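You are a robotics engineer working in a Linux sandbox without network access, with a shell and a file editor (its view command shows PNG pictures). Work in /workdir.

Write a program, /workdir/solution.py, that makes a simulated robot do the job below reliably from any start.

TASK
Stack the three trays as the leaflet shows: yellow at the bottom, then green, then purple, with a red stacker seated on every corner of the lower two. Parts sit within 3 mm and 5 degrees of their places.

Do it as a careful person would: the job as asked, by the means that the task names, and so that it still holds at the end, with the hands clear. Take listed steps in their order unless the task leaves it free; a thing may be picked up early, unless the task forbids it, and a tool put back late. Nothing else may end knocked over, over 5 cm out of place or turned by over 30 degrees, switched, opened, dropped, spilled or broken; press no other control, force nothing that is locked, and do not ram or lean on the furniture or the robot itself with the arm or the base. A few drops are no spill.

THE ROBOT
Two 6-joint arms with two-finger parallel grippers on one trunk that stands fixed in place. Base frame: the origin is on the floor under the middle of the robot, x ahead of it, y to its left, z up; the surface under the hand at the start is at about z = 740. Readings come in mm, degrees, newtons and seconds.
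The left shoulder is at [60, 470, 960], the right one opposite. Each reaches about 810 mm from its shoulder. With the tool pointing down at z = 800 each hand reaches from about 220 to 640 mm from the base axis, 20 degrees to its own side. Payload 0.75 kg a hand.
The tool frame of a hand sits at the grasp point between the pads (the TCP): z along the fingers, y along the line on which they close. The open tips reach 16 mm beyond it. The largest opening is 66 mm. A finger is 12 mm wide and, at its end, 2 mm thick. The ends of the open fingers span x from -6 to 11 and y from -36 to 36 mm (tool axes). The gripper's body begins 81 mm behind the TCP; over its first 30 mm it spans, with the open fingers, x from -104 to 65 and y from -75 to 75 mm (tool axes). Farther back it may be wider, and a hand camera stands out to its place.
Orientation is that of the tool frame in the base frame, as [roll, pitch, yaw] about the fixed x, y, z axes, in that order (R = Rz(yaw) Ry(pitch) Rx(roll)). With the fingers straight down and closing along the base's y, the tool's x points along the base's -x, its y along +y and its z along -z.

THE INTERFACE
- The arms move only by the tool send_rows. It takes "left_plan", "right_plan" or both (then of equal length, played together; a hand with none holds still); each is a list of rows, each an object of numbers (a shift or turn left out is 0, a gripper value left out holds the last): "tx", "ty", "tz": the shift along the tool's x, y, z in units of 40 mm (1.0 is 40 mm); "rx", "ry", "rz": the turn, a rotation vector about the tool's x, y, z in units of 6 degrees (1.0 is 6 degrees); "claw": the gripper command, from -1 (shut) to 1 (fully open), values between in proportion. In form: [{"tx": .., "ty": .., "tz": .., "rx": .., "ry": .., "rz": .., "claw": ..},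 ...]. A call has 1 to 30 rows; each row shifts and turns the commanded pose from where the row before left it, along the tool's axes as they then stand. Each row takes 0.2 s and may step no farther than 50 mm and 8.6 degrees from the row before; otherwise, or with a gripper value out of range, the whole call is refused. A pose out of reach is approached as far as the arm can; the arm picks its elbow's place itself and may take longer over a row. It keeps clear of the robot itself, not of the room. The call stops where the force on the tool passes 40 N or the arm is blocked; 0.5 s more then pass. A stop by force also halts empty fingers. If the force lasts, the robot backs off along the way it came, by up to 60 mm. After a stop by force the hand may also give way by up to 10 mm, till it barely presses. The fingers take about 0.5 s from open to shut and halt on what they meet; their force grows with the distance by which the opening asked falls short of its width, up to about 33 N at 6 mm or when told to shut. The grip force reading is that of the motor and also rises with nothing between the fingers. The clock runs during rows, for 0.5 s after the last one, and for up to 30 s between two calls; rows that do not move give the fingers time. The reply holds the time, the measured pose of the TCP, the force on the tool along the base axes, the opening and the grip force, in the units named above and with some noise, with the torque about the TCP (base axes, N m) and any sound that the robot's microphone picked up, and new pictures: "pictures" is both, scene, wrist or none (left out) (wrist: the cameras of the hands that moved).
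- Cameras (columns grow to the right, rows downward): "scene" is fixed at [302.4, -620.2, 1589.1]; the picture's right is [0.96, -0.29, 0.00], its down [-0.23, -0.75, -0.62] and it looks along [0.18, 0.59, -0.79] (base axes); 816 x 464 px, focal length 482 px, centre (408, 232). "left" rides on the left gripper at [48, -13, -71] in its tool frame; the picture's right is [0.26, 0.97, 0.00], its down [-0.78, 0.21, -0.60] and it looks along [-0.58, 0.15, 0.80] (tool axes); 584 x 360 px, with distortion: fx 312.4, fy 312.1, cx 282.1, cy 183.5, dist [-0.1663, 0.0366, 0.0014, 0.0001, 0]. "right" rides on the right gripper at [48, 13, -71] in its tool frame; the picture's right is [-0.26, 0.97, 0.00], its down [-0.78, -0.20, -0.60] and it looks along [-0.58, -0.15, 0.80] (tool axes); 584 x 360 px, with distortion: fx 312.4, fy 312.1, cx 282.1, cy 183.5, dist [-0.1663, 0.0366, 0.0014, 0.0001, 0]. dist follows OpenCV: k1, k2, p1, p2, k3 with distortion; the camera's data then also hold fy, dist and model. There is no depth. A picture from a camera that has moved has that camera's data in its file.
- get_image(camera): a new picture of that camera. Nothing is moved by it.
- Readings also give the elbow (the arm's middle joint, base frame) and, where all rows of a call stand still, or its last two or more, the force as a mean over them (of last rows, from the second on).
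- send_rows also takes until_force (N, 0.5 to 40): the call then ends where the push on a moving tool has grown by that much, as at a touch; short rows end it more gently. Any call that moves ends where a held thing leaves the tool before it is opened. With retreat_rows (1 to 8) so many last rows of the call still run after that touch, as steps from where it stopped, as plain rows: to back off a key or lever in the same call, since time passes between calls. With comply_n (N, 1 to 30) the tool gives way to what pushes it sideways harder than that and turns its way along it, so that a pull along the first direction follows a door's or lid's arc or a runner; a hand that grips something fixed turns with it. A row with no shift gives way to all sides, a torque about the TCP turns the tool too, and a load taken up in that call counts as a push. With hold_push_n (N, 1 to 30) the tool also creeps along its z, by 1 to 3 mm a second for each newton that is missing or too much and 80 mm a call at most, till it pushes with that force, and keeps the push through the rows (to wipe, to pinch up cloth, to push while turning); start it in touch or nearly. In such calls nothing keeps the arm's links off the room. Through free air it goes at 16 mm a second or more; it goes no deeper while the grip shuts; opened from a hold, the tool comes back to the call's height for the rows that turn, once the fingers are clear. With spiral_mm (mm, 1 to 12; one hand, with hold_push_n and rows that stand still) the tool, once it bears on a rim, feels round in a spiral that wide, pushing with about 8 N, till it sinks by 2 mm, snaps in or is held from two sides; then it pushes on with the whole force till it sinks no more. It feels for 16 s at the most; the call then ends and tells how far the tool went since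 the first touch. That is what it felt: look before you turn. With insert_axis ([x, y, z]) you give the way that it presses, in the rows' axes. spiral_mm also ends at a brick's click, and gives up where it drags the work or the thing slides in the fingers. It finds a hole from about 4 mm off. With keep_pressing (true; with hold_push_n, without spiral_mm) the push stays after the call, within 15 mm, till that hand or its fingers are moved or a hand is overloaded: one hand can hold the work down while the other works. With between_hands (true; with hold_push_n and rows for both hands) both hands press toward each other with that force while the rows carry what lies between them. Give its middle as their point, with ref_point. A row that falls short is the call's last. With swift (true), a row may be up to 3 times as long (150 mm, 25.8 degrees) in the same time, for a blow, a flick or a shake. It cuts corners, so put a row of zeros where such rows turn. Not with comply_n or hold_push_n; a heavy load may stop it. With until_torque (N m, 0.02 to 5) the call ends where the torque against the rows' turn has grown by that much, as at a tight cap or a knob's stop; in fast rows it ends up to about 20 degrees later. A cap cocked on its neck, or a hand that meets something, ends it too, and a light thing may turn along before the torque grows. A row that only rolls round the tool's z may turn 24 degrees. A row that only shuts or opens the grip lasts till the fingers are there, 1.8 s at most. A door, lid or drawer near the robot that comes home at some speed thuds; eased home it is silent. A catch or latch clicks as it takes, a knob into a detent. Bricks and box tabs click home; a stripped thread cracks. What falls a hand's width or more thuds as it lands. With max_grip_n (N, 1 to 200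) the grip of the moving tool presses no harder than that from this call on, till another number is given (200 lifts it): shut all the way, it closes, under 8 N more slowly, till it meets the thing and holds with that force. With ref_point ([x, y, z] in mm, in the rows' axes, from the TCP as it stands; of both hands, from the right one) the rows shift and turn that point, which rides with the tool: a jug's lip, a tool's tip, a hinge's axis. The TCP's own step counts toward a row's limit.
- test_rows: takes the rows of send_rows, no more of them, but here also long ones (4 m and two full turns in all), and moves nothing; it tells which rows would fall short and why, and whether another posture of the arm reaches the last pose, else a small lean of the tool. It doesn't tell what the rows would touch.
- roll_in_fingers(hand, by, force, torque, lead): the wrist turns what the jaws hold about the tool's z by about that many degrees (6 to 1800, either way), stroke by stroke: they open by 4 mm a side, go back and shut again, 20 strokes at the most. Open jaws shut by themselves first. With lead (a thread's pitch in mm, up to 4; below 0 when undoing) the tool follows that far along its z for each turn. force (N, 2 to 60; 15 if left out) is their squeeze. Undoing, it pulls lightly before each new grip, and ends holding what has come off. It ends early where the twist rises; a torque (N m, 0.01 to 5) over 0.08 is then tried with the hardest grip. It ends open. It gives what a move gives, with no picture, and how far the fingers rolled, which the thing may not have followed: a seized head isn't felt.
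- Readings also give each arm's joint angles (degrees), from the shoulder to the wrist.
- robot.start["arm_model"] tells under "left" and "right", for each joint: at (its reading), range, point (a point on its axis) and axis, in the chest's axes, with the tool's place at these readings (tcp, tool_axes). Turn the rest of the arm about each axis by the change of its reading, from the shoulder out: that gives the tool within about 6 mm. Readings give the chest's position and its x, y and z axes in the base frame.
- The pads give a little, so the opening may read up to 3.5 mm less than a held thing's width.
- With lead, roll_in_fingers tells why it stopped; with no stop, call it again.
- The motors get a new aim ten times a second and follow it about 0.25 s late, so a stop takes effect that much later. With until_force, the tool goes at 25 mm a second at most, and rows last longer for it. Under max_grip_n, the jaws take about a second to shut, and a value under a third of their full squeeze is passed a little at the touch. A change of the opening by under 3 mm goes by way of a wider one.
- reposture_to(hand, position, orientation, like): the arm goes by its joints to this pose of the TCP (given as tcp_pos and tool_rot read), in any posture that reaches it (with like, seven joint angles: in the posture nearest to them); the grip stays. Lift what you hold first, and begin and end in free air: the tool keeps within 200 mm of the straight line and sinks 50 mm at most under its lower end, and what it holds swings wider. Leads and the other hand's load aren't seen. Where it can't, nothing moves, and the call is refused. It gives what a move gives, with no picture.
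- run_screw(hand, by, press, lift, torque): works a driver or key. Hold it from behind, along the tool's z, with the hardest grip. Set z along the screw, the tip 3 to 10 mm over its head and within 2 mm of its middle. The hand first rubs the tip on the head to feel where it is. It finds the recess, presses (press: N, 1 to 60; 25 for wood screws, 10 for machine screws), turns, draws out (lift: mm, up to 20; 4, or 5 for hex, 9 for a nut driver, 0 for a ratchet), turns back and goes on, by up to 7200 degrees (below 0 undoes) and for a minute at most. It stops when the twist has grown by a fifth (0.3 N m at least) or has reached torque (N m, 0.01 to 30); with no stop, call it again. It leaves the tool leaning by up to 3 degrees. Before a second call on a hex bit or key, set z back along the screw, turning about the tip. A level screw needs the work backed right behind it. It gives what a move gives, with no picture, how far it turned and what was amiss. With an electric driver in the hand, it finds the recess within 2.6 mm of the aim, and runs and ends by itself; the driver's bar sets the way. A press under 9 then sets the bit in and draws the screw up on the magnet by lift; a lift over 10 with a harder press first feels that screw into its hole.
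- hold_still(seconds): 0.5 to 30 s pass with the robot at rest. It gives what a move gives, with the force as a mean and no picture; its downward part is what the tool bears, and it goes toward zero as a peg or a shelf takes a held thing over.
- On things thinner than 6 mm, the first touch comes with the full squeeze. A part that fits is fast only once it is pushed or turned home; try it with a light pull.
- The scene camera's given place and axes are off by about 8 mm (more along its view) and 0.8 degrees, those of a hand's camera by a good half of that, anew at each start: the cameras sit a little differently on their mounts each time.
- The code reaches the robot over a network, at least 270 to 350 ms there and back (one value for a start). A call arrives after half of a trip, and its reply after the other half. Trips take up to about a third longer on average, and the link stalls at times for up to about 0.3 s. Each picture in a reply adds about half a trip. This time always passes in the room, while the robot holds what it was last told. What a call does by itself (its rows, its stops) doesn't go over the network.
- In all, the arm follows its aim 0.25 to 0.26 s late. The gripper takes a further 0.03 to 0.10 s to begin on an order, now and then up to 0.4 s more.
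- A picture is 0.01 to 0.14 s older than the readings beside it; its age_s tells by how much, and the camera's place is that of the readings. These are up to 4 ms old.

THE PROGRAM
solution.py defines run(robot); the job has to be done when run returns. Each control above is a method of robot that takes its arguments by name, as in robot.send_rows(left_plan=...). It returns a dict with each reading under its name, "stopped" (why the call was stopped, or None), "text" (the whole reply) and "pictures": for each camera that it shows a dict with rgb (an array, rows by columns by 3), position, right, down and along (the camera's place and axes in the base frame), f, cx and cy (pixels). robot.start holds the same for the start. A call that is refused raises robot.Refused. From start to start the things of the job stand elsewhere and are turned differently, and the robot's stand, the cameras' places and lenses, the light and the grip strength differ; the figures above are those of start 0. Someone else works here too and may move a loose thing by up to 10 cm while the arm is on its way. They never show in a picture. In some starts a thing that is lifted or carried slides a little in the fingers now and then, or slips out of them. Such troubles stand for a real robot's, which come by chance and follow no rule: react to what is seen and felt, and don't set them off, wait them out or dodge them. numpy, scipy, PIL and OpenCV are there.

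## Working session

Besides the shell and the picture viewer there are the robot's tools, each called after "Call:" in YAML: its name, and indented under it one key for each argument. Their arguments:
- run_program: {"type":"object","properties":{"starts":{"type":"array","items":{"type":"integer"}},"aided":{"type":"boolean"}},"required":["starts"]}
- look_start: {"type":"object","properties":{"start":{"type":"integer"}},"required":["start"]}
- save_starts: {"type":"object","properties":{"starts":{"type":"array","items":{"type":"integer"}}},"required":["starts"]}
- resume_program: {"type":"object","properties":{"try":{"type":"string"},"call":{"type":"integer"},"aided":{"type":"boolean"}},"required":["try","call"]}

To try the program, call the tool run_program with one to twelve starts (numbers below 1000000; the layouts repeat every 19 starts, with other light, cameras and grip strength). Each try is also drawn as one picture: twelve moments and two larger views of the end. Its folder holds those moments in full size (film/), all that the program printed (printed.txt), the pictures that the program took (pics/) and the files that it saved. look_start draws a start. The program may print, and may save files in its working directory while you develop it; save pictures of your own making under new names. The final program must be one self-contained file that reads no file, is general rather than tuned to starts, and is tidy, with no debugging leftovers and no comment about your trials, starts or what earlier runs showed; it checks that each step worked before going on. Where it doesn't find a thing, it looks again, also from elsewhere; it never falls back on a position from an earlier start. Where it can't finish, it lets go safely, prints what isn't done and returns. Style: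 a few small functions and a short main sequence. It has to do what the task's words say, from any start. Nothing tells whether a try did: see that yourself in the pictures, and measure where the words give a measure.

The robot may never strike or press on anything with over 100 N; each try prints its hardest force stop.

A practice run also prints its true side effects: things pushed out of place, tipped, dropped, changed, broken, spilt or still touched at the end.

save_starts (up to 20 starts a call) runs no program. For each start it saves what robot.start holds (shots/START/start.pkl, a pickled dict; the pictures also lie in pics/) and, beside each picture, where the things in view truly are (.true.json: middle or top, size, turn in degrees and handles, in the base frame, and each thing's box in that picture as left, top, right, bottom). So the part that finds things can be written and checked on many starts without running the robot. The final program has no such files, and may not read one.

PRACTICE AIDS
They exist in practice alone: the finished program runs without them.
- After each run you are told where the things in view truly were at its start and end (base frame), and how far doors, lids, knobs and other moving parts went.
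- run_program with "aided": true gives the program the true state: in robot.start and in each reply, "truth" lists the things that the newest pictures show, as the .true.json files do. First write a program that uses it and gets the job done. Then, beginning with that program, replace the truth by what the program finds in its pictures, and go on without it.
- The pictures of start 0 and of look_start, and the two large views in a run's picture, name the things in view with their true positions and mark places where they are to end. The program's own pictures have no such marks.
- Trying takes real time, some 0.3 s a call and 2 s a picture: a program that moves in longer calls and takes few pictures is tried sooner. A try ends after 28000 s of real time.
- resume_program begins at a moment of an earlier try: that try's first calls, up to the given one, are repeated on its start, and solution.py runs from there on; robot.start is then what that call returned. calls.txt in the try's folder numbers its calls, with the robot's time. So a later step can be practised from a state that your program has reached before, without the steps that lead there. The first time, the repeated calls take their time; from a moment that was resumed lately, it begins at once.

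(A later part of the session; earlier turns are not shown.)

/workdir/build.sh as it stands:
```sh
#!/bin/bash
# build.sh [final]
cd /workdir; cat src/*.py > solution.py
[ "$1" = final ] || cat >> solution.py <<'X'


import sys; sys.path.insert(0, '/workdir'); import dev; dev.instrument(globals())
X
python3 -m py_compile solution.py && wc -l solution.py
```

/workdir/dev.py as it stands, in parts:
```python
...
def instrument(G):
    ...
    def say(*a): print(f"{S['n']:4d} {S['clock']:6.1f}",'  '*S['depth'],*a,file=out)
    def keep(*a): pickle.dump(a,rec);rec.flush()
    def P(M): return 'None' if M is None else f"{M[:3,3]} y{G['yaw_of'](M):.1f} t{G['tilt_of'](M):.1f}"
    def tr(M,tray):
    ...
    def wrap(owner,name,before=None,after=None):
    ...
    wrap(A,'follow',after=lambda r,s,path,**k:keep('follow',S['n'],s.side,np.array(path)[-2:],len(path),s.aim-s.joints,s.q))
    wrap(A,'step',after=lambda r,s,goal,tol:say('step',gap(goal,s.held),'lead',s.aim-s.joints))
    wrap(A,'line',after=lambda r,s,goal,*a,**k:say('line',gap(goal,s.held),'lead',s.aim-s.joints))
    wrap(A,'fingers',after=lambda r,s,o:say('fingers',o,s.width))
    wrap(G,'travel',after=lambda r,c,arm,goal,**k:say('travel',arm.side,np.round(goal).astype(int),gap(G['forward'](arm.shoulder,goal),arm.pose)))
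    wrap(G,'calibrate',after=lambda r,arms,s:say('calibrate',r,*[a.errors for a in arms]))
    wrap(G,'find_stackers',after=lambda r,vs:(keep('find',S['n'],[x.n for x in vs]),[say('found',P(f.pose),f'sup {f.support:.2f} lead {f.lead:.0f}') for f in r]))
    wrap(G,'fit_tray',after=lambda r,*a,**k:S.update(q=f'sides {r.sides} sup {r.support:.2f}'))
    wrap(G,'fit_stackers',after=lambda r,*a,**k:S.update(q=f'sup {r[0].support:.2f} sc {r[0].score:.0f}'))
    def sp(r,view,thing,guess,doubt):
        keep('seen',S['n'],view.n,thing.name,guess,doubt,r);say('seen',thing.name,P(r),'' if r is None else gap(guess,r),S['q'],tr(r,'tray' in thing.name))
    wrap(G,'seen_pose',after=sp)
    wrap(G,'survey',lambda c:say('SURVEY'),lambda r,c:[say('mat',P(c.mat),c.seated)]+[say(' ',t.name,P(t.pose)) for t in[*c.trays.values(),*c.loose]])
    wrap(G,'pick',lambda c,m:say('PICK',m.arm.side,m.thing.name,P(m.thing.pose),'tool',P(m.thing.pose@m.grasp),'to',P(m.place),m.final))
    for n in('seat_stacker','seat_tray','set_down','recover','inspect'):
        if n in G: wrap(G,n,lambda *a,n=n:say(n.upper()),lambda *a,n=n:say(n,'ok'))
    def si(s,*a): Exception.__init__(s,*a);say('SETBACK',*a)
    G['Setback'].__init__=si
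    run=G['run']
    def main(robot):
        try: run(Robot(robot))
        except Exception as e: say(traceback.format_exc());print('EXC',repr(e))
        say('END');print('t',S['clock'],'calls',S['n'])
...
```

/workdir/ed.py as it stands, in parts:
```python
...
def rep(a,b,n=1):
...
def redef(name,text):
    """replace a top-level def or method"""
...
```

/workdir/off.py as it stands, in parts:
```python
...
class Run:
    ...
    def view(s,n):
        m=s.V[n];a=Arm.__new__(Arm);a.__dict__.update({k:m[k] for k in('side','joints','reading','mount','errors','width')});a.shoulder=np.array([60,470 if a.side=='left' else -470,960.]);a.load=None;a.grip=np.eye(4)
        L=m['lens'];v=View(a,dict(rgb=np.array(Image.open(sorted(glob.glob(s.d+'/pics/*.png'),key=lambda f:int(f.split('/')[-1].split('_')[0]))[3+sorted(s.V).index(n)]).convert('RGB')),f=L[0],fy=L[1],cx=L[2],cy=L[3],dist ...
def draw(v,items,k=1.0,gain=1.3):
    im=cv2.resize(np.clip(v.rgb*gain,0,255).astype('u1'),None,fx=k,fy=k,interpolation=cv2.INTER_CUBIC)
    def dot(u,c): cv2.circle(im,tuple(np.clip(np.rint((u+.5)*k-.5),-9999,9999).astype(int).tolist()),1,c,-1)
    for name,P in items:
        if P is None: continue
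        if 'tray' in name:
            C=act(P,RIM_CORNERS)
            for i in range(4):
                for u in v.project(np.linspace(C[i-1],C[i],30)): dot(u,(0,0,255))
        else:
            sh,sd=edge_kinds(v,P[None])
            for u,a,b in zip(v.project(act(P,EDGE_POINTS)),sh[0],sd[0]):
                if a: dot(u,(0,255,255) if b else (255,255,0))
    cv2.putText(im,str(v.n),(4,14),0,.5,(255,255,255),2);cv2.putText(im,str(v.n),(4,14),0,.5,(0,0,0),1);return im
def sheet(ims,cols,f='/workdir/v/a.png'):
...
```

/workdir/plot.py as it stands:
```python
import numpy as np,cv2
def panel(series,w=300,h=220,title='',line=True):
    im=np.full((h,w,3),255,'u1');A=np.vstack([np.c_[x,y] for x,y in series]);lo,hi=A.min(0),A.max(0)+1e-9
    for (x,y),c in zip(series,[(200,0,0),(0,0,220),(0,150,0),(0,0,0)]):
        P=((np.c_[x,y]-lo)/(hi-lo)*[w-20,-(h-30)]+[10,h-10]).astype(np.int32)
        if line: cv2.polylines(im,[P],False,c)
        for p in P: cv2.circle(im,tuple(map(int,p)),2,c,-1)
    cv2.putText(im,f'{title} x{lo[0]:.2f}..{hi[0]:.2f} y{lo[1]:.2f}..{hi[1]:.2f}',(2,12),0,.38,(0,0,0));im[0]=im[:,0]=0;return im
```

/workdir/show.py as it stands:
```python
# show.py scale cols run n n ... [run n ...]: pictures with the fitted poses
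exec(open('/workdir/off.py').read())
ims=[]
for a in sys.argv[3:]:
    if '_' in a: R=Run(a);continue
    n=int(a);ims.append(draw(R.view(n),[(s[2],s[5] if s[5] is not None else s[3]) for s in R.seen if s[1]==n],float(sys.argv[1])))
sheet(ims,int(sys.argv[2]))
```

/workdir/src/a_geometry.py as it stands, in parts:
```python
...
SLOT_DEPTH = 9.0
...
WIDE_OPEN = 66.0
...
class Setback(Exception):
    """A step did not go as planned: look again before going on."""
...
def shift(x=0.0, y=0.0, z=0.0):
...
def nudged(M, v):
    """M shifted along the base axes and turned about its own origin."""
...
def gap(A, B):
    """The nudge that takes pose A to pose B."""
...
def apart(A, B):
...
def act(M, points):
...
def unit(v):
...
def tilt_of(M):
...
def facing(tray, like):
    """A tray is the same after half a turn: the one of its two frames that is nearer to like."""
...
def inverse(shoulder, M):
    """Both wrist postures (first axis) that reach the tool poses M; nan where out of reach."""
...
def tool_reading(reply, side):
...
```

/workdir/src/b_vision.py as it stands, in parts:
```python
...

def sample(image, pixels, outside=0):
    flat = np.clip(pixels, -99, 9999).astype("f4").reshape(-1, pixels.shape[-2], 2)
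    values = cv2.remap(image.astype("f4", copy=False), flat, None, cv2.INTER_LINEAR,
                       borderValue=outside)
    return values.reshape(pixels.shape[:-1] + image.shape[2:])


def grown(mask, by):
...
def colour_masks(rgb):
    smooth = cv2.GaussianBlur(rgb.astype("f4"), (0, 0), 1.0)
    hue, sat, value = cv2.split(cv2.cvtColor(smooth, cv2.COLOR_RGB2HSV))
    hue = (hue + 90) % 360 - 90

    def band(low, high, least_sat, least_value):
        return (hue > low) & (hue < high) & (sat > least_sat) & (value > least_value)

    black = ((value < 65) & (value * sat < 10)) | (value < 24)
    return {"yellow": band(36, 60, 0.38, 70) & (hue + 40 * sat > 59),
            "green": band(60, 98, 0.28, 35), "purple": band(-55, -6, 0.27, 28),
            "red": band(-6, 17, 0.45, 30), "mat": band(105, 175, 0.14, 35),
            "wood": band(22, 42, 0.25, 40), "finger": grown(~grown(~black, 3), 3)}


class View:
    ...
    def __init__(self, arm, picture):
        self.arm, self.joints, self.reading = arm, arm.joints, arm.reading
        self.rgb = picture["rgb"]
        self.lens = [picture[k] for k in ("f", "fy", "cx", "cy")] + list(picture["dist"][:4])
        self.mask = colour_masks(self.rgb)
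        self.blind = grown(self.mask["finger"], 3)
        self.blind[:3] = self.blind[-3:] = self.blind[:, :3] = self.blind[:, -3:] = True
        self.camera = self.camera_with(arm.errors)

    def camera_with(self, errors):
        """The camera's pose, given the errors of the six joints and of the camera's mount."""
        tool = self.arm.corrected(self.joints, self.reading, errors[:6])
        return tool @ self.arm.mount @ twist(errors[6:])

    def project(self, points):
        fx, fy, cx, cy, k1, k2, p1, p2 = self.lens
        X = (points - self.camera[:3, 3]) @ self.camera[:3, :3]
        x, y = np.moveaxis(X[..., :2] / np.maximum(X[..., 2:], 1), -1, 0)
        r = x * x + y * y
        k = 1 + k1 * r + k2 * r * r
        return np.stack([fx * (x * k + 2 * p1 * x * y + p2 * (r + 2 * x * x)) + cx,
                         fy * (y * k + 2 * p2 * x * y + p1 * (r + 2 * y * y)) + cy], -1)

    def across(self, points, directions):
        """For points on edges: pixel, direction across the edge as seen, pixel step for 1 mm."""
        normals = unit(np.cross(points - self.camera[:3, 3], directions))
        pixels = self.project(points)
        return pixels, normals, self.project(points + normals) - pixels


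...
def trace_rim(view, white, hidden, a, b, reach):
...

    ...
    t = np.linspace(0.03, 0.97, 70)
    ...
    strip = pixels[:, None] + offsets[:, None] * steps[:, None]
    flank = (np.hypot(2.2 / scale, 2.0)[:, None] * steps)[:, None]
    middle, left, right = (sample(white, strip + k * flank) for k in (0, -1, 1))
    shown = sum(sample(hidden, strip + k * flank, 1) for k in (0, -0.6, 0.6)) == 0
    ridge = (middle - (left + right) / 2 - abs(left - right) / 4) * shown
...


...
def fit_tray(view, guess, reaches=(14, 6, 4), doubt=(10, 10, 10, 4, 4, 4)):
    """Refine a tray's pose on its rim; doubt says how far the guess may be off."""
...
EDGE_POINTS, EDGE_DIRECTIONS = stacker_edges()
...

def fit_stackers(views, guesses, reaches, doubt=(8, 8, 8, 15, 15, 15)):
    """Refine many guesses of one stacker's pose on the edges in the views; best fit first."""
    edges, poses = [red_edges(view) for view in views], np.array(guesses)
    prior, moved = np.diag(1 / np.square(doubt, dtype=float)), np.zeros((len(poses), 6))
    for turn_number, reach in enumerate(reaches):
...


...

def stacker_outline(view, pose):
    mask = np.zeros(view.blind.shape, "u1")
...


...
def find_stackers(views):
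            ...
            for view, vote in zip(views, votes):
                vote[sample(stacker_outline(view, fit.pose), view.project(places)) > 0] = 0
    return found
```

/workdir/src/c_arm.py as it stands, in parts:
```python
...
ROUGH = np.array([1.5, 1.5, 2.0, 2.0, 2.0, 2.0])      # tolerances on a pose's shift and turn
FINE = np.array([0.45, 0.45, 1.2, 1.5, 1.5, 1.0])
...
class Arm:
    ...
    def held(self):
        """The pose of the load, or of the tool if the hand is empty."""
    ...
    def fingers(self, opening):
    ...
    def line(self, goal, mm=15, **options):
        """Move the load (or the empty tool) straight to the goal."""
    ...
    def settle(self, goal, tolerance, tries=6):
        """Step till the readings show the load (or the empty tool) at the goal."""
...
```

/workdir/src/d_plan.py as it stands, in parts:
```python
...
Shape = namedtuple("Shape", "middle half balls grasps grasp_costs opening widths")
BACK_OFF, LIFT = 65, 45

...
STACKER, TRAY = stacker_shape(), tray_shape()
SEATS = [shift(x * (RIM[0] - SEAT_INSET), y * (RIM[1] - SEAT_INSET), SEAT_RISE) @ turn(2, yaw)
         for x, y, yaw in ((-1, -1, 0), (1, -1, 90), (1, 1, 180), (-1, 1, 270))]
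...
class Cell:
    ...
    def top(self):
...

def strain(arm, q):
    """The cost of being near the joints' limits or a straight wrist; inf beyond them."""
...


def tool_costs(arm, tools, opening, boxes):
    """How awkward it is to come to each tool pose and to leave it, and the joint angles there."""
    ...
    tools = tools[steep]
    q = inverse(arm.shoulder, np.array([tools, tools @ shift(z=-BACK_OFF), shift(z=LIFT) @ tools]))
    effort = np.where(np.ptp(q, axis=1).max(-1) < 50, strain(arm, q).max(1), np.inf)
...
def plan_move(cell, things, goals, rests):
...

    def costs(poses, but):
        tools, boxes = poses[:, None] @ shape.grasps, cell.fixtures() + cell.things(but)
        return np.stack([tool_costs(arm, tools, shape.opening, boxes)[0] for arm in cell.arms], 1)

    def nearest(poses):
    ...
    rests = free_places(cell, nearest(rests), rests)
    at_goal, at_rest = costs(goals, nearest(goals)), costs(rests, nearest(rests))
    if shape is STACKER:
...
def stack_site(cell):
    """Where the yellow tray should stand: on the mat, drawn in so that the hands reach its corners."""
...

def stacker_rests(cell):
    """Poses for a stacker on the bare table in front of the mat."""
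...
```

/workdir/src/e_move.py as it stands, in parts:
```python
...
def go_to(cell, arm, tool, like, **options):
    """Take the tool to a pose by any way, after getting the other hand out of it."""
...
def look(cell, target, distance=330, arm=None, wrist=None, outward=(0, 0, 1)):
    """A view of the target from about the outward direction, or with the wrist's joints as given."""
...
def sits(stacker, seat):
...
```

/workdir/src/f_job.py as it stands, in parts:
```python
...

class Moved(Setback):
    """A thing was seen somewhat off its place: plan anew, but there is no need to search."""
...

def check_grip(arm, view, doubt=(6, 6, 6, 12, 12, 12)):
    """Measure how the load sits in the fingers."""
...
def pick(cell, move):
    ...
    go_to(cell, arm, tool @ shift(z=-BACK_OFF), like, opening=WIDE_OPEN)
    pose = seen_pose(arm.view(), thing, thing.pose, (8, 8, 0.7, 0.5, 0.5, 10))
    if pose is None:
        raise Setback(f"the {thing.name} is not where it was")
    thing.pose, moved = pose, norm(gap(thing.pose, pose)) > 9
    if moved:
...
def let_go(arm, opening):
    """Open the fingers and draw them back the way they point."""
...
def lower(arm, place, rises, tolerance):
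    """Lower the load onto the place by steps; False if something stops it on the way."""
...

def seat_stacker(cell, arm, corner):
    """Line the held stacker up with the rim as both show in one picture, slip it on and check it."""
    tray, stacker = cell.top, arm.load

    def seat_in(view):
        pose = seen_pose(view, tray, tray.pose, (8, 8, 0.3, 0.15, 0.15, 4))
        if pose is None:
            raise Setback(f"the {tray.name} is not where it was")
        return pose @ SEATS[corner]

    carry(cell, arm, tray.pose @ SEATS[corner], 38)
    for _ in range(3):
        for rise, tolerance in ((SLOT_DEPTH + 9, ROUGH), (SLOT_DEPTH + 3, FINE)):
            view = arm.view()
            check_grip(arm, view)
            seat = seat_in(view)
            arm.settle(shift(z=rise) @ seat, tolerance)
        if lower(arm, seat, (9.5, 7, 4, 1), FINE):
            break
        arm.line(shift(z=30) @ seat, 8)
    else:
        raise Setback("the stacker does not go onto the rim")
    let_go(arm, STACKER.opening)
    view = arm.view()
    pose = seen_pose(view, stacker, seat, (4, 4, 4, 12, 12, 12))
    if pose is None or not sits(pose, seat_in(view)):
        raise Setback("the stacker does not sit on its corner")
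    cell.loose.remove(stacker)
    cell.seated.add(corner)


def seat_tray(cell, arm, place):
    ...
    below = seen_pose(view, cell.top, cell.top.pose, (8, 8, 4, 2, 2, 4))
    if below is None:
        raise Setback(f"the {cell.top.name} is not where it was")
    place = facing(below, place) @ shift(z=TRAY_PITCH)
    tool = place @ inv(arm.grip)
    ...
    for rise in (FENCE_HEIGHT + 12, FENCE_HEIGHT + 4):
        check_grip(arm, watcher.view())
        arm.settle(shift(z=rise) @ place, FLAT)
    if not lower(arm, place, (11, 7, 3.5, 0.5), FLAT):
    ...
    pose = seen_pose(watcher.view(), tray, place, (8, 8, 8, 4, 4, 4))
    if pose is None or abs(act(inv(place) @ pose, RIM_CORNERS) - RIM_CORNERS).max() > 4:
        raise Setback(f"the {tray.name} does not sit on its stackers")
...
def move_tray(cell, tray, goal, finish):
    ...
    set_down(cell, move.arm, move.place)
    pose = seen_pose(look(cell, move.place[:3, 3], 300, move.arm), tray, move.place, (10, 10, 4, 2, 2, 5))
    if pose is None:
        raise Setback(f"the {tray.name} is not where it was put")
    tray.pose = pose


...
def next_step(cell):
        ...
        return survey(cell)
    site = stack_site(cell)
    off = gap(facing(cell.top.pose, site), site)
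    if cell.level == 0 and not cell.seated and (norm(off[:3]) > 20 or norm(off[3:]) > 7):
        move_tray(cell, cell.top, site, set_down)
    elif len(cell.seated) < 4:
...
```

View /workdir/v/a.png

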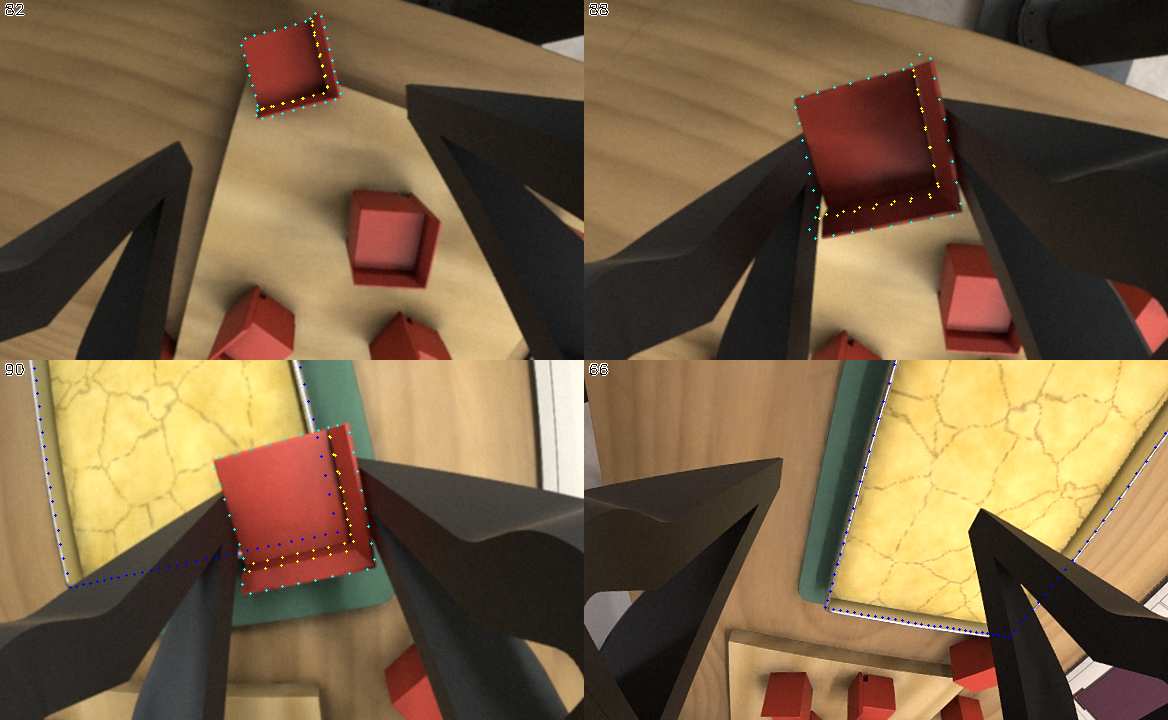

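```bash
cd /workdir && python3 - <<'E'
from ed import *
rep('''def fit_stackers(views, guesses, reaches, doubt=(8, 8, 8, 15, 15, 15)):
    """Refine many guesses of one stacker's pose on the edges in the views; best fit first."""''','''def fit_stackers(views, guesses, reaches, doubt=(8, 8, 8, 15, 15, 15), frame=np.eye(4)):
    """Refine many guesses of one stacker's pose on the edges in the views; best fit first.

    doubt says how far the guesses may be off, along and about the axes of the frame."""''')
rep('''    prior, moved = np.diag(1 / np.square(doubt, dtype=float)), np.zeros((len(poses), 6))''','''    axes = np.kron(np.eye(2), frame[:3, :3]) / doubt
    prior, moved = axes @ axes.T, np.zeros((len(poses), 6))''')
E
cat > t7.py <<'E'
exec(open('off.py').read())
R=Run('013_start8');s=R.seen[-1];v=R.view(s[1]);ims=[]
o=trace_rim
def trace_rim(*a):
    r=o(*a);print('   ',a[-1],len(r[0]),r[1],r[0][:,6].mean().round(1) if len(r[0]) else '',end=';');return r
for d in (s[4],(8,8,3,2,2,8)):
    f=fit_tray(v,s[3],(10,6,4),d);print('\n',f.sides,f.support,gap(s[3],f.pose))
im=draw(v,[('tray',f.pose)],2);im[cv2.resize(v.blind.astype('u1'),None,fx=2,fy=2)>0,2]=160;ims.append(im[:,400:1168])
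R=Run('013_start1');s=R.seen[-3];v=R.view(s[1])
for d in ((4,2,4,.5,.5,.5),(8,2,8,.5,15,.5),(8,8,8,15,15,15)):
    f=fit_stackers([v],[s[3]],(6,4,3,2,1.5),d,v.arm.pose)[0];print(f.score,f.support,gap(inv(v.arm.pose)@s[3],inv(v.arm.pose)@f.pose))
    if d[0]==4: im=draw(v,[('s',f.pose)],2,2);im[cv2.resize(v.blind.astype('u1'),None,fx=2,fy=2)>0,2]=160;ims.append(im[:,380:820])
Image.fromarray(np.hstack(ims)[:600]).save('v/a.png')
E
python3 t7.py
```

```text
    10 0 0 ;    10 14 24 -0.4;    10 52 54 1.6;    10 27 29 0.8;    6 0 0 ;    6 16 33 0.1;    6 53 53 0.0;    6 27 31 0.0;    4 0 0 ;    4 0 33 ;    4 41 54 -0.0;    4 28 31 0.0;
 2 0.5847457627118644 [ 1.19 -2.16  0.03 -0.08 -0.07  0.1 ]
    10 0 0 ;    10 14 24 -0.4;    10 52 54 1.6;    10 27 29 0.8;    6 0 0 ;    6 16 30 0.0;    6 52 53 -0.0;    6 27 31 -0.0;    4 0 0 ;    4 15 29 0.0;    4 41 54 -0.0;    4 28 31 -0.0;
 3 0.7368421052631579 [ 0.35 -1.33  0.64 -0.16 -0.11  0.04]
35.51418790953409 0.8598058216836515 [-2.43 -0.23  4.39 -0.    0.22 -0.26]
30.499427739275376 0.7518358341770762 [-2.65 -0.37  1.93 -0.31 -6.94 -0.04]
38.123375750706614 0.7735903562653482 [ -2.46  -0.02   0.15  -2.26 -10.74  -0.86]
```

View /workdir/v/a.png

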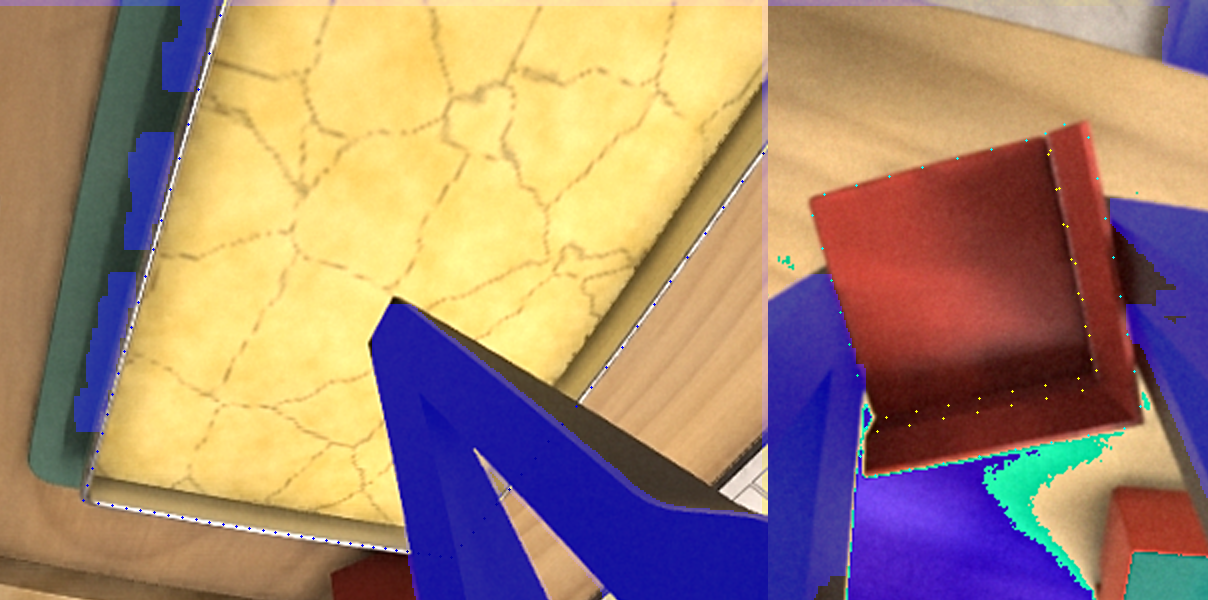

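```bash
cd /workdir && python3 - <<'E'
from ed import *
rep('''    black = ((value < 65) & (value * sat < 10)) | (value < 24)
''','''    black = ((value < 100) & (value * sat < 22)) | (value < 30)
''')
rep('''            "wood": band(22, 42, 0.25, 40), "finger": grown(~grown(~black, 3), 3)}''','''            "black": grown(~grown(~black, 2), 2)}''')
rep('''        self.blind = grown(self.mask["finger"], 3)
        self.blind[:3] = self.blind[-3:] = self.blind[:, :3] = self.blind[:, -3:] = True
        self.camera = self.camera_with(arm.errors)
''','''        self.camera = self.camera_with(arm.errors)
        left, right = (self.outline(act(arm.pose, (FINGER + [0, arm.width / 2, 0]) * [1, k, 1])) for k in (1, -1))
        self.blind = grown(self.mask["black"] & grown(left | right, 16), 3)
        if arm.load:
            self.blind &= ~grown(self.mask["red"], 5)
        self.blind[:3] = self.blind[-3:] = self.blind[:, :3] = self.blind[:, -3:] = True
''')
rep('''    def across(self''','''    def outline(self, points):
        """Mask of the convex body with these points."""
        hull = cv2.convexHull(np.clip(self.project(points), -4000, 4000).astype("i4"))
        return cv2.fillConvexPoly(np.zeros(self.rgb.shape[:2], "u1"), hull, 1) > 0

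    def across(self''')
redef('stacker_outline','')
rep("stacker_outline(view, fit.pose)","view.outline(act(fit.pose, 1.1 * EDGE_POINTS))")
rep('''def sample(image''','''FINGER = np.array([(x, y, z) for z, xs, thickness in ((16, (-3, 8), 2), (-40, (-25, 22), 28), (-55, (-30, 30), 45),
                                                      (-75, (-30, 20), 70)) for x in xs for y in (0, thickness)])


def sample(image''')
rep("r = x * x + y * y\n","r = np.minimum(x * x + y * y, 2.5)\n")
rep('''    middle, left, right = (sample(white, strip + k * flank) for k in (0, -1, 1))
''','''    middle, left, right = (cv2.GaussianBlur(sample(white, strip + k * flank), (15, 1), 12 / reach) for k in (0, -1, 1))
''')
rep("np.hypot(2.2 / scale, 2.0)","np.hypot(2.2 / scale, 2.3)")
s=open('off.py').read();s=s.replace("a.load=None;","a.load=a.width<40 or None;").replace("v.rgb*gain","v.rgb*float(gain)");open('off.py','w').write(s)
E
cat > t7.py <<'E'
exec(open('off.py').read())
ims=[]
for d,n in(('013_start8',66),('013_start1',90),('012_start5',76),('012_start1',12)):
    R=Run(d);v=R.view(n);it=[]
    for s in R.seen:
        if s[1]==n and 'tray' in s[2]: f=fit_tray(v,s[3],(10,6,4),(8,8,1,.5,.5,4));print(f.sides,f.support,gap(s[3],f.pose));it.append(('tray',f.pose))
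    im=draw(v,it);im[v.blind,2]=140
    for k in(1,-1):
        m=v.outline(act(v.arm.pose,(FINGER+[0,v.arm.width/2,0])*[1,k,1]));im[m&grown(~m,1)]=(0,255,0)
    ims.append(im)
sheet(ims,2)
E
python3 t7.py
```

```text
3 0.984375 [ 0.46 -1.59  0.64 -0.06 -0.15 -0.03]
1 0.88 [-2.08 -0.05  0.08  0.01  0.03  0.8 ]
2 0.7 [ 2.19 -4.02 -0.46 -0.07  0.31 -0.93]
```

View /workdir/v/a.png

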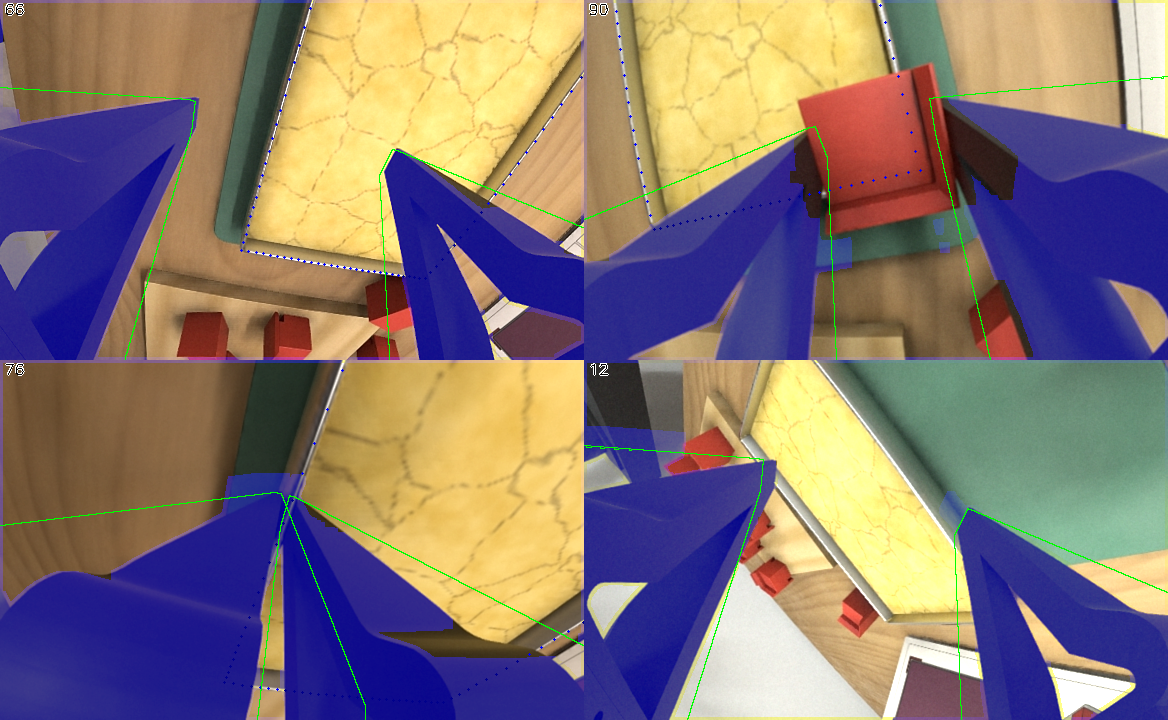

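```bash
cd /workdir && python3 - <<'E'
from ed import *
redef('seen_pose','''
def seen_pose(view, thing, guess, doubt, sides=2):
    """The pose of a thing that should be near the guess; a setback if the view does not show it there."""
    if thing.shape is TRAY:
        fit = fit_tray(view, guess, (min(doubt[0], 8) + 4, 5, 4), doubt)
        found = fit.sides >= sides and (fit.support > 0.6 or not sides)
    else:
        guesses = [nudged(guess, [0, 0, 0, 0, 0, yaw]) for yaw in (0, -15, 15)]
        fit = fit_stackers([view], guesses, (8, 6, 4, 3, 2, 1.5), doubt)[0]
        found = fit.support > 0.5
    if not found:
        raise Setback(f"the {thing.name} is not where it should be")
    return fit.pose
''')
redef('check_grip','''
def check_grip(arm, view):
    """Measure how a stacker sits in the fingers: as before, slid between the pads, or askew."""
    fits = []
    for axis, angles, doubt, handicap in ((1, [0], (4, 2, 4, 0.4, 0.4, 0.4), 0),
                                          (1, range(-30, 31, 10), (8, 2, 8, 0.4, 10, 0.4), 8),
                                          (2, range(-30, 31, 15), (8, 8, 8, 10, 10, 10), 25)):
        guesses = [arm.pose @ nudged(arm.grip, np.eye(6)[3 + axis] * angle) for angle in angles]
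        fit = fit_stackers([view], guesses, (7, 5, 3, 2, 1.5, 1.2), doubt, arm.pose)[0]
        fits.append(fit._replace(score=fit.score - handicap))
    fit = max(fits, key=lambda fit: fit.score)
    if fit.support < 0.5:
        raise Setback("the stacker does not show in the fingers")
    arm.grip = inv(arm.pose) @ fit.pose
''')
rep('''(8, 8, 0.7, 0.5, 0.5, 10))
    if pose is None:
        raise Setback(f"the {thing.name} is not where it was")
''','''LYING_DOUBT)
''')
rep('''class Moved(''','''LYING_DOUBT = (8, 8, 0.7, 0.4, 0.4, 8)      # of the pose of a thing that can only have slid


class Moved(''')
redef('carry','''
def carry(cell, arm, place, rise, aside=0):
    """Bring the load to so high above the place, if it can be put there the way it is held."""
    tool = place @ inv(arm.grip)
    cost, q = tool_costs(arm, tool[None], arm.width, [])
    if np.isinf(cost[0]):
        raise Setback(f"the {arm.load.name} is held too awkwardly")
    go_to(cell, arm, hovering(tool, rise, aside), q[0])
''')
rep('''def strain(arm''','''def hovering(tools, rise, aside):
    """The tool poses raised, and drawn aside so that the camera sees past the fingers."""
    tools = shift(z=rise) @ tools
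    tools[..., :2, 3] -= aside * unit(tools[..., :2, 0])
    return tools


def strain(arm''')
rep("BACK_OFF, LIFT = 65, 45","BACK_OFF, LIFT, ASIDE = 65, 45, 42")
rep("def tool_costs(arm, tools, opening, boxes):","def tool_costs(arm, tools, opening, boxes, aside=0):")
rep("shift(z=LIFT) @ tools]))","hovering(tools, LIFT, aside)]))")
rep("def costs(poses, but):","def costs(poses, but, aside=0):");rep("shape.opening, boxes)[0]","shape.opening, boxes, aside)[0]")
rep("costs(goals, nearest(goals)), ","costs(goals, nearest(goals), ASIDE * (shape is STACKER)), ")
redef('seat_stacker','''
def seat_stacker(cell, arm, corner):
    """Line the held stacker up with the rim as both show in one picture, slip it on and check it."""
    tray, stacker = cell.top, arm.load
    carry(cell, arm, tray.pose @ SEATS[corner], 32, ASIDE)
    for _ in range(3):
        view = arm.view()
        check_grip(arm, view)
        rim = seen_pose(view, tray, tray.pose, LYING_DOUBT)
        arm.line(shift(z=SLOT_DEPTH + 10) @ rim @ SEATS[corner])
        arm.settle(shift(z=SLOT_DEPTH + 6) @ rim @ SEATS[corner], ROUGH)
        view = arm.view()
        check_grip(arm, view)
        seat = seen_pose(view, tray, rim, (0.5, 0.5, 0.2, 0.1, 0.1, 0.15), sides=0) @ SEATS[corner]
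        arm.settle(shift(z=SLOT_DEPTH + 3) @ seat, FINE)
        if lower(arm, seat, (9.5, 7, 4, 1), FINE):
            break
        arm.line(shift(z=32) @ seat, 8)
        arm.line(hovering(seat @ inv(arm.grip), 32, ASIDE) @ arm.grip)
    else:
        raise Setback("the stacker does not go onto the rim")
    let_go(arm, STACKER.opening)
    arm.line(hovering(arm.pose, 0, 25), opening=WIDE_OPEN)
    view = arm.view()
    if not sits(seen_pose(view, stacker, seat, (4, 4, 3, 3, 3, 6)),
                seen_pose(view, tray, rim, LYING_DOUBT) @ SEATS[corner]):
        raise Setback("the stacker does not sit on its corner")
    cell.loose.remove(stacker)
    cell.seated.add(corner)
''')
rep('''    if below is None:
        raise Setback(f"the {cell.top.name} is not where it was")
''','')
rep("        check_grip(arm, watcher.view())\n","        arm.grip = inv(arm.pose) @ seen_pose(watcher.view(), tray, arm.held, (8, 8, 8, 5, 5, 5), sides=3)\n")
rep("if pose is None or abs(act","if abs(act")
rep('''    pose = seen_pose(look(cell, move.place[:3, 3], 300, move.arm), tray, move.place, (10, 10, 4, 2, 2, 5))
    if pose is None:
        raise Setback(f"the {tray.name} is not where it was put")
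    tray.pose = pose
''','''    tray.pose = seen_pose(look(cell, move.place[:3, 3], 300, move.arm), tray, move.place, (10, 10, 4, 2, 2, 5))
''')
rep('''    site = stack_site(cell)
    off = gap(facing(cell.top.pose, site), site)
    if cell.level == 0 and not cell.seated and (norm(off[:3]) > 20 or norm(off[3:]) > 7):
        move_tray(cell, cell.top, site, set_down)''','''    if cell.level == 0 and not cell.seated and not well_sited(cell):
        move_tray(cell, cell.top, stack_site(cell), set_down)''')
rep('''def stacker_rests(''','''def well_sited(cell):
    """Whether the yellow tray stands flat, near its site, with its corners no harder to reach."""
    site, pose = stack_site(cell), cell.trays["yellow"].pose
    here, there = (max(min(apart(tray @ seat, shift(*arm.shoulder)) for arm in cell.arms) for seat in SEATS)
                   for tray in (pose, site))
    off = gap(facing(pose, site), site)
    return here < max(there + 10, 655) and norm(off[:3]) < 40 and abs(off[5]) < 12 and tilt_of(pose) < 2


def stacker_rests(''')
s=open('dev.py').read()
a=s.index("    def sp(");b=s.index("    wrap(G,'survey'")
s=s[:a]+'''    seen=G['seen_pose'];grip=G['check_grip']
    def sp(view,thing,guess,doubt,**k):
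        r=None
        try: r=seen(view,thing,guess,doubt,**k);return r
        finally: keep('seen',S['n'],view.n,thing.name,guess,doubt,r);say('seen',thing.name,P(r),'' if r is None else gap(guess,r),S['q'],tr(r,'tray' in thing.name))
    def cg(arm,view):
        g=arm.grip;r=None;S['all']=[]
        try: grip(arm,view);r=arm.held
        finally: keep('seen',S['n'],view.n,'grip',arm.pose@g,g,r);say('grip',P(r),gap(g,arm.grip),S['all'],tr(r,False))
    G['seen_pose']=sp;G['check_grip']=cg
'''+s[b:]
s=s.replace("S.update(q=f'sup {r[0].support:.2f} sc {r[0].score:.0f}'))","S.update(q=f'sup {r[0].support:.2f} sc {r[0].score:.0f}',all=S.get('all',[])[-3:]+[f'{r[0].support:.2f}/{r[0].score:.0f}']))")
open('dev.py','w').write(s)
E
cat > tr.sh <<'E'
#!/bin/bash
# tr.sh run from to [grep -v pattern]
awk -v a=$2 -v b=$3 '$1+0>=a && $1+0<=b' /workdir/runs/$1/trace.txt | grep -Ev "${4:-zzzz}" | sed 's/  */ /g;s/\[ /[/g;s/ \]/]/g' | cut -d' ' -f2,4- | cut -c1-200
E
chmod +x tr.sh; ./build.sh
```

```text
1209 solution.py
```

Call:
run_program:
  starts: [1,8]
  aided: true

```text
start 1: the program ran to its end; ended at 166 s after 89 calls; force stops 0; side effects: st corner1 is still touched; picture: runs/014_start1/film.png
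truly, at the start (base frame, mm): egg tray middle [481.0, -74.0, 755.0], turned -180.0 degrees; pea soup tray middle [523.0, 316.0, 765.0], turned -93.0 degrees; berry puree tray middle [347.0, 325.0, 765.0], turned -93.0 degrees; corner stacker middle [336.0, -215.0, 776.0], turned -95.0 degrees; corner stacker middle [347.0, -310.0, 776.0], turned -169.0 degrees; corner stacker middle [281.0, -375.0, 776.0], turned -152.0 degrees; corner stacker middle [425.0, -264.0, 776.0], turned 73.0 degrees; corner stacker middle [432.0, -362.0, 776.0], turned 62.0 degrees; corner stacker middle [583.0, -190.0, 761.0], turned 127.0 degrees; corner stacker middle [499.0, -344.0, 776.0], turned 52.0 degrees; corner stacker middle [498.0, -443.0, 761.0], turned -45.0 degrees; green mat middle [479.0, -15.0, 742.0], turned -90.0 degrees; stacker board middle [402.0, -294.0, 747.0], turned -95.0 degrees; tray board middle [435.0, 321.0, 747.0], turned -93.0 degrees; stacking leaflet middle [769.0, 19.0, 873.0], turned -99.0 degrees
truly, at the end (base frame, mm): egg tray middle [473.0, 8.0, 755.0], turned 90.0 degrees; pea soup tray middle [523.0, 316.0, 765.0], turned -93.0 degrees; berry puree tray middle [347.0, 325.0, 765.0], turned -93.0 degrees; corner stacker middle [336.0, -215.0, 776.0], turned -95.0 degrees; corner stacker middle [540.0, -142.0, 808.0], turned 91.0 degrees; corner stacker middle [281.0, -375.0, 776.0], turned -152.0 degrees; corner stacker middle [425.0, -264.0, 776.0], turned 73.0 degrees; corner stacker middle [432.0, -362.0, 776.0], turned 62.0 degrees; corner stacker middle [583.0, -190.0, 761.0], turned 127.0 degrees; corner stacker middle [499.0, -344.0, 776.0], turned 52.0 degrees; corner stacker middle [498.0, -443.0, 761.0], turned -45.0 degrees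; green mat middle [479.0, -15.0, 742.0], turned -90.0 degrees; stacker board middle [402.0, -294.0, 747.0], turned -95.0 degrees; stacking leaflet middle [769.0, 19.0, 873.0], turned -99.0 degrees; tray board middle [435.0, 321.0, 747.0], turned -93.0 degrees
EXC Setback('the yellow tray is not where it should be')
t 165.3 calls 89

start 8: the program ran to its end; ended at 197 s after 112 calls; force stops 0; side effects: st corner3 is still touched; picture: runs/014_start8/film.png
truly, at the start (base frame, mm): egg tray middle [461.0, 36.0, 755.0], turned -88.0 degrees; pea soup tray middle [566.0, 397.0, 765.0], turned 150.0 degrees; berry puree tray middle [338.0, 334.0, 765.0], turned -90.0 degrees; corner stacker middle [383.0, -207.0, 776.0], turned -159.0 degrees; corner stacker middle [408.0, -290.0, 776.0], turned 125.0 degrees; corner stacker middle [386.0, -436.0, 761.0], turned 78.0 degrees; corner stacker middle [455.0, -188.0, 776.0], turned -3.0 degrees; corner stacker middle [436.0, -347.0, 776.0], turned 90.0 degrees; corner stacker middle [539.0, -122.0, 760.0], turned -26.0 degrees; corner stacker middle [583.0, -237.0, 761.0], turned 166.0 degrees; corner stacker middle [536.0, -305.0, 776.0], turned 117.0 degrees; stacker board middle [436.0, -275.0, 747.0], turned -90.0 degrees; green mat middle [461.0, 36.0, 742.0], turned -88.0 degrees; tray board middle [426.0, 334.0, 747.0], turned -90.0 degrees
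truly, at the end (base frame, mm): egg tray middle [460.0, 35.0, 755.0], turned -89.0 degrees; pea soup tray middle [566.0, 397.0, 765.0], turned 150.0 degrees; berry puree tray middle [338.0, 334.0, 765.0], turned -90.0 degrees; corner stacker middle [383.0, -207.0, 776.0], turned -159.0 degrees; corner stacker middle [408.0, -290.0, 776.0], turned 125.0 degrees; corner stacker middle [386.0, -436.0, 761.0], turned 78.0 degrees; corner stacker middle [483.0, -72.0, 808.0], turned 92.0 degrees; corner stacker middle [436.0, -347.0, 776.0], turned 90.0 degrees; corner stacker middle [539.0, -122.0, 760.0], turned -26.0 degrees; corner stacker middle [583.0, -237.0, 761.0], turned 166.0 degrees; corner stacker middle [536.0, -305.0, 776.0], turned 117.0 degrees; green mat middle [461.0, 36.0, 742.0], turned -88.0 degrees; stacker board middle [436.0, -275.0, 747.0], turned -90.0 degrees; stacking leaflet middle [764.0, 35.0, 873.0], turned -88.0 degrees; tray board middle [426.0, 334.0, 747.0], turned -90.0 degrees
EXC Setback('the stacker does not go onto the rim')
t 196.4 calls 112
```

```bash
cd /workdir; ./tr.sh 014_start8 64 105 'found| stacker \[.*t[0-9.]*$'
```

```text
64 mat [464. 40. 745.] y92.0 t0.0 set()
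64 yellow tray [463.7 42.5 764.9] y92.6 t0.1
64 green tray [562.4 405. 776.7] y150.5 t0.7
64 purple tray [335.6 336.7 775.9] y91.4 t0.3
64 PICK right stacker [461.4 -181.9 776.6] y-2.0 t1.1 tool [461.5 -176.6 783.1] y-92.2 t158.4 to [531.3 -62.2 777.4] y92.6 t0.1 True
65 travel right [44 51 54 -15 91 -42] [-0.8 -0.7 -3. -0.1 0.1 0.]
67 line [-0. -0.8 -1.1 -0.2 -0. 0.] lead [-0.2 -0.3 -0.1 -0. -0.1 0.2]
68 line [-0.2 -0.6 -0.2 -0.2 -0. 0.1] lead [-0.3 -0.2 -0.1 -0.1 -0.1 0.2]
69 fingers 0 33.2
70 line [-0.1 -1.6 -1.1 -0.2 0.4 0.] lead [-0.1 -2.8 -0.6 0. -0.1 0.1]
71 grip [461.8 -184.6 822.3] y-1.8 t0.1 [0.2 -0.5 -1.9 -0.3 0.5 0.2] ['0.48/32', '0.89/42', '0.88/46'] | err [5.8 4.4 1.3] y-3.0 t0
71 SEAT_STACKER
72 travel right [49 46 68 -20 51 -123] [-0. 1.2 -0.8 -0. -0. 0.3]
73 grip [489.9 -62.4 808.4] y92.9 t0.5 [-0.1 0.1 0.2 -0.2 0.1 0.1] ['0.89/58', '0.89/58', '0.91/61'] | err [4.9 5.6 1.4] y92.0 t1
73 seen yellow tray [463.2 41.5 764.7] y92.9 t0.2 [-0.5 -1. -0.2 0.1 -0. 0.2] sides 3 sup 0.89 | err [2.2 5.5 -0.3] y-88.0 t0
74 line [-1.1 -0.7 -0.1 -0.1 -0. -0.] lead [-0.2 0.1 -1.7 0.3 0.5 -0.6]
75 step [1.4 1.3 0.3 0.5 -0.4 0.2] lead [-0.3 -0.2 -1.2 -0.3 -0.1 0.3]
76 grip [533.2 -61.3 792.8] y93.0 t1.0 [0.2 -0.1 -0.2 -0.1 0.1 0.1] ['0.87/57', '0.87/57', '0.86/59'] | err [5.2 6.7 1.8] y92.0 t1
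76 seen yellow tray [463.2 41.5 764.7] y92.9 t0.2 [0. 0. 0. -0. 0. -0.] sides 0 sup 0.00 | err [2.2 5.5 -0.3] y-88.0 t0
77 step [1.2 1.5 1.4 0.4 -0.3 0.1] lead [0.2 -0.1 -1.1 -0.1 0.6 -0.1]
78 step [-0.8 0.7 -1.3 0.2 0.4 0.1] lead [-0.3 -0.4 -1. 0.3 0.6 -0.4]
79 step [0. -0.1 -0.6 -0.4 -0.2 -0.] lead [0.1 -0.4 -1.1 -0.3 0.5 0.5]
80 step [-0.4 1.8 0.9 0.5 0.5 0.5] lead [-0.3 -0.4 -1. 0.3 -0.2 -0.2]
81 step [0.6 1.1 2.3 0.1 0. -0.1] lead [0. -0.2 -0.8 -0.3 0.1 0.2]
82 step [0.6 1.5 5.1 0. -0.3 -0.2] lead [-0.1 0.2 -0.8 -0. -0.3 -0.3]
83 line [-1.7 -0. -1.5 -0. 0. 0.4] lead [-0.3 -2.5 -1.6 0.3 0.7 -0.2]
84 line [-0.7 1.4 0.7 -0.1 -0.1 0.4] lead [0. -2.7 -0.1 -0.3 -0.2 0.5]
85 grip [488.1 -64.2 809.7] y93.4 t0.2 [-0.2 0.1 0.2 -0. -0. -0.1] ['0.89/60', '0.90/50', '0.87/73'] | err [5.1 5.8 0.7] y93.0 t0
85 seen yellow tray [462.5 42.5 764.7] y92.4 t0.2 [-1.2 0. -0.2 0.1 -0. -0.2] sides 2 sup 0.75 | err [2.5 7.5 -0.3] y-89.0 t0
86 line [-1.9 -0.4 -1.7 -0. 0.2 0.1] lead [-0.2 -0.2 -1.4 -0.1 0.4 -0.1]
87 step [1.1 1.2 1.2 0.5 -0.3 0.2] lead [-0.2 -0.2 -1.1 -0.4 -0.1 0.5]
88 grip [531.2 -61.2 793.8] y92.7 t0.9 [0.2 0. -0.2 -0.1 0.1 -0.] ['0.87/54', '0.86/51', '0.89/70'] | err [5.2 6.8 1.8] y92.0 t1
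88 seen yellow tray [462.6 42.5 764.7] y92.4 t0.2 [0.1 0. -0. -0. 0. -0.] sides 1 sup 0.48 | err [2.6 7.5 -0.3] y-89.0 t0
89 step [0.7 0.6 2. 0.3 -0.3 -0.2] lead [0.2 -0.1 -1. -0.4 0.2 0.2]
90 step [-0.2 1.2 1. 0.2 -0.2 -0.] lead [0.1 -0.1 -1. 0.2 0.4 -0.5]
91 step [-1.6 1.2 -1.3 -0.1 0.3 0.6] lead [-0.4 -0.3 -1. 0.4 0.3 -0.2]
92 step [0.5 -0.3 -0.3 -0.4 -0.5 -0.1] lead [0.1 -0.3 -1. -0.2 0.3 0.1]
93 step [0.2 0.8 -0.1 -0.3 -0.7 -0.1] lead [0.1 -0.3 -1. 0.3 0.5 -0.4]
94 step [-1.4 0.8 -1.1 -0.5 -0.1 0.3] lead [-0.2 -0.3 -0.9 0. 0.3 0.]
95 step [0.9 1.9 1.4 0.5 -0.1 0.3] lead [-0.4 -0.3 -0.9 0.5 0.2 -0.4]
96 step [1.2 1.9 4.1 0.5 -0.5 -0.] lead [0.1 -0. -0.9 -0. 0.5 -0.]
97 line [-0.5 0.9 -0.9 -0. -0. 0.4] lead [0. -2.8 -0.9 0.1 0.6 -0.]
98 line [1.5 0.3 0.2 0.3 -0.1 0.3] lead [0.3 -2.7 -0.1 -0.4 0. 0.7]
99 grip [488.6 -64.4 808.8] y92.7 t0.3 [-0.2 0. 0.3 -0.1 -0.1 -0.1] ['0.89/60', '0.89/59', '0.88/76'] | err [5.6 5.6 0.8] y92.0 t0
99 seen yellow tray [462.9 40.8 764.6] y92.4 t0.2 [-0.9 -1.7 -0.3 0.1 -0.1 -0.3] sides 3 sup 0.91 | err [2.9 5.8 -0.4] y-89.0 t0
100 line [-1. 0.2 -3.4 -0. -0.1 0.4] lead [-0.2 -0.3 -1.5 0.3 0.9 -0.2]
101 grip [529.3 -63.9 793.] y92.6 t0.4 [0.2 0. -0.3 -0.1 0. 0.1] ['0.90/51', '0.89/51', '0.89/70'] | err [5.3 6.1 1.] y92.0 t0
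101 seen yellow tray [462.9 40.8 764.6] y92.4 t0.2 [0. 0. -0. -0. 0. -0.] sides 1 sup 0.69 | err [2.9 5.8 -0.4] y-89.0 t0
102 step [2.5 2.1 2.2 0.6 -0.6 0.] lead [-0.1 -0.4 -0.8 -0.1 -0.1 0.1]
103 step [0.5 1.9 0.3 0.7 0.2 0.1] lead [-0.2 -0.5 -0.7 0.3 0.6 -0.6]
104 step [-0.1 -1.4 -0.2 -0.3 0.5 -0.1] lead [0.2 -0.6 -0.5 -0.4 0. 0.5]
105 step [0.3 -0.9 0.1 -0.2 0.2 -0.2] lead [0.2 -0.6 -0.4 -0.2 -0.5 0.1]
```

```bash
cd /workdir && cat > t8.py <<'E'
exec(open('off.py').read())
from plot import panel
R=Run('014_start8');sh=np.array([60,-470,960.]);X=[]
F={r[1]:r for r in R.R if r[0]=='follow'}
for n in range(74,111):
    rp=R.reply[n];j=np.delete(rp['right_joint angles'],2);q=inverse(sh,tool_reading(rp,'right'))[0]
    if n in F: aim=F[n][5]+j
    if n in F and F[n][4]>1 and n not in(74,86,100) or n in(85,99): continue
    X.append([n,*aim,*(q+j)/2])
X=np.array(X)
ims=[panel([(X[:,0],X[:,1+j]),(X[:,0],X[:,7+j])],w=400,title=f'j{j+1}') for j in range(6)]
sheet(ims,3,'v/b.png')
E
python3 t8.py; python3 show.py 1 2 014_start8 73 76 88 014_start1 89
```

```text
(no output)
```

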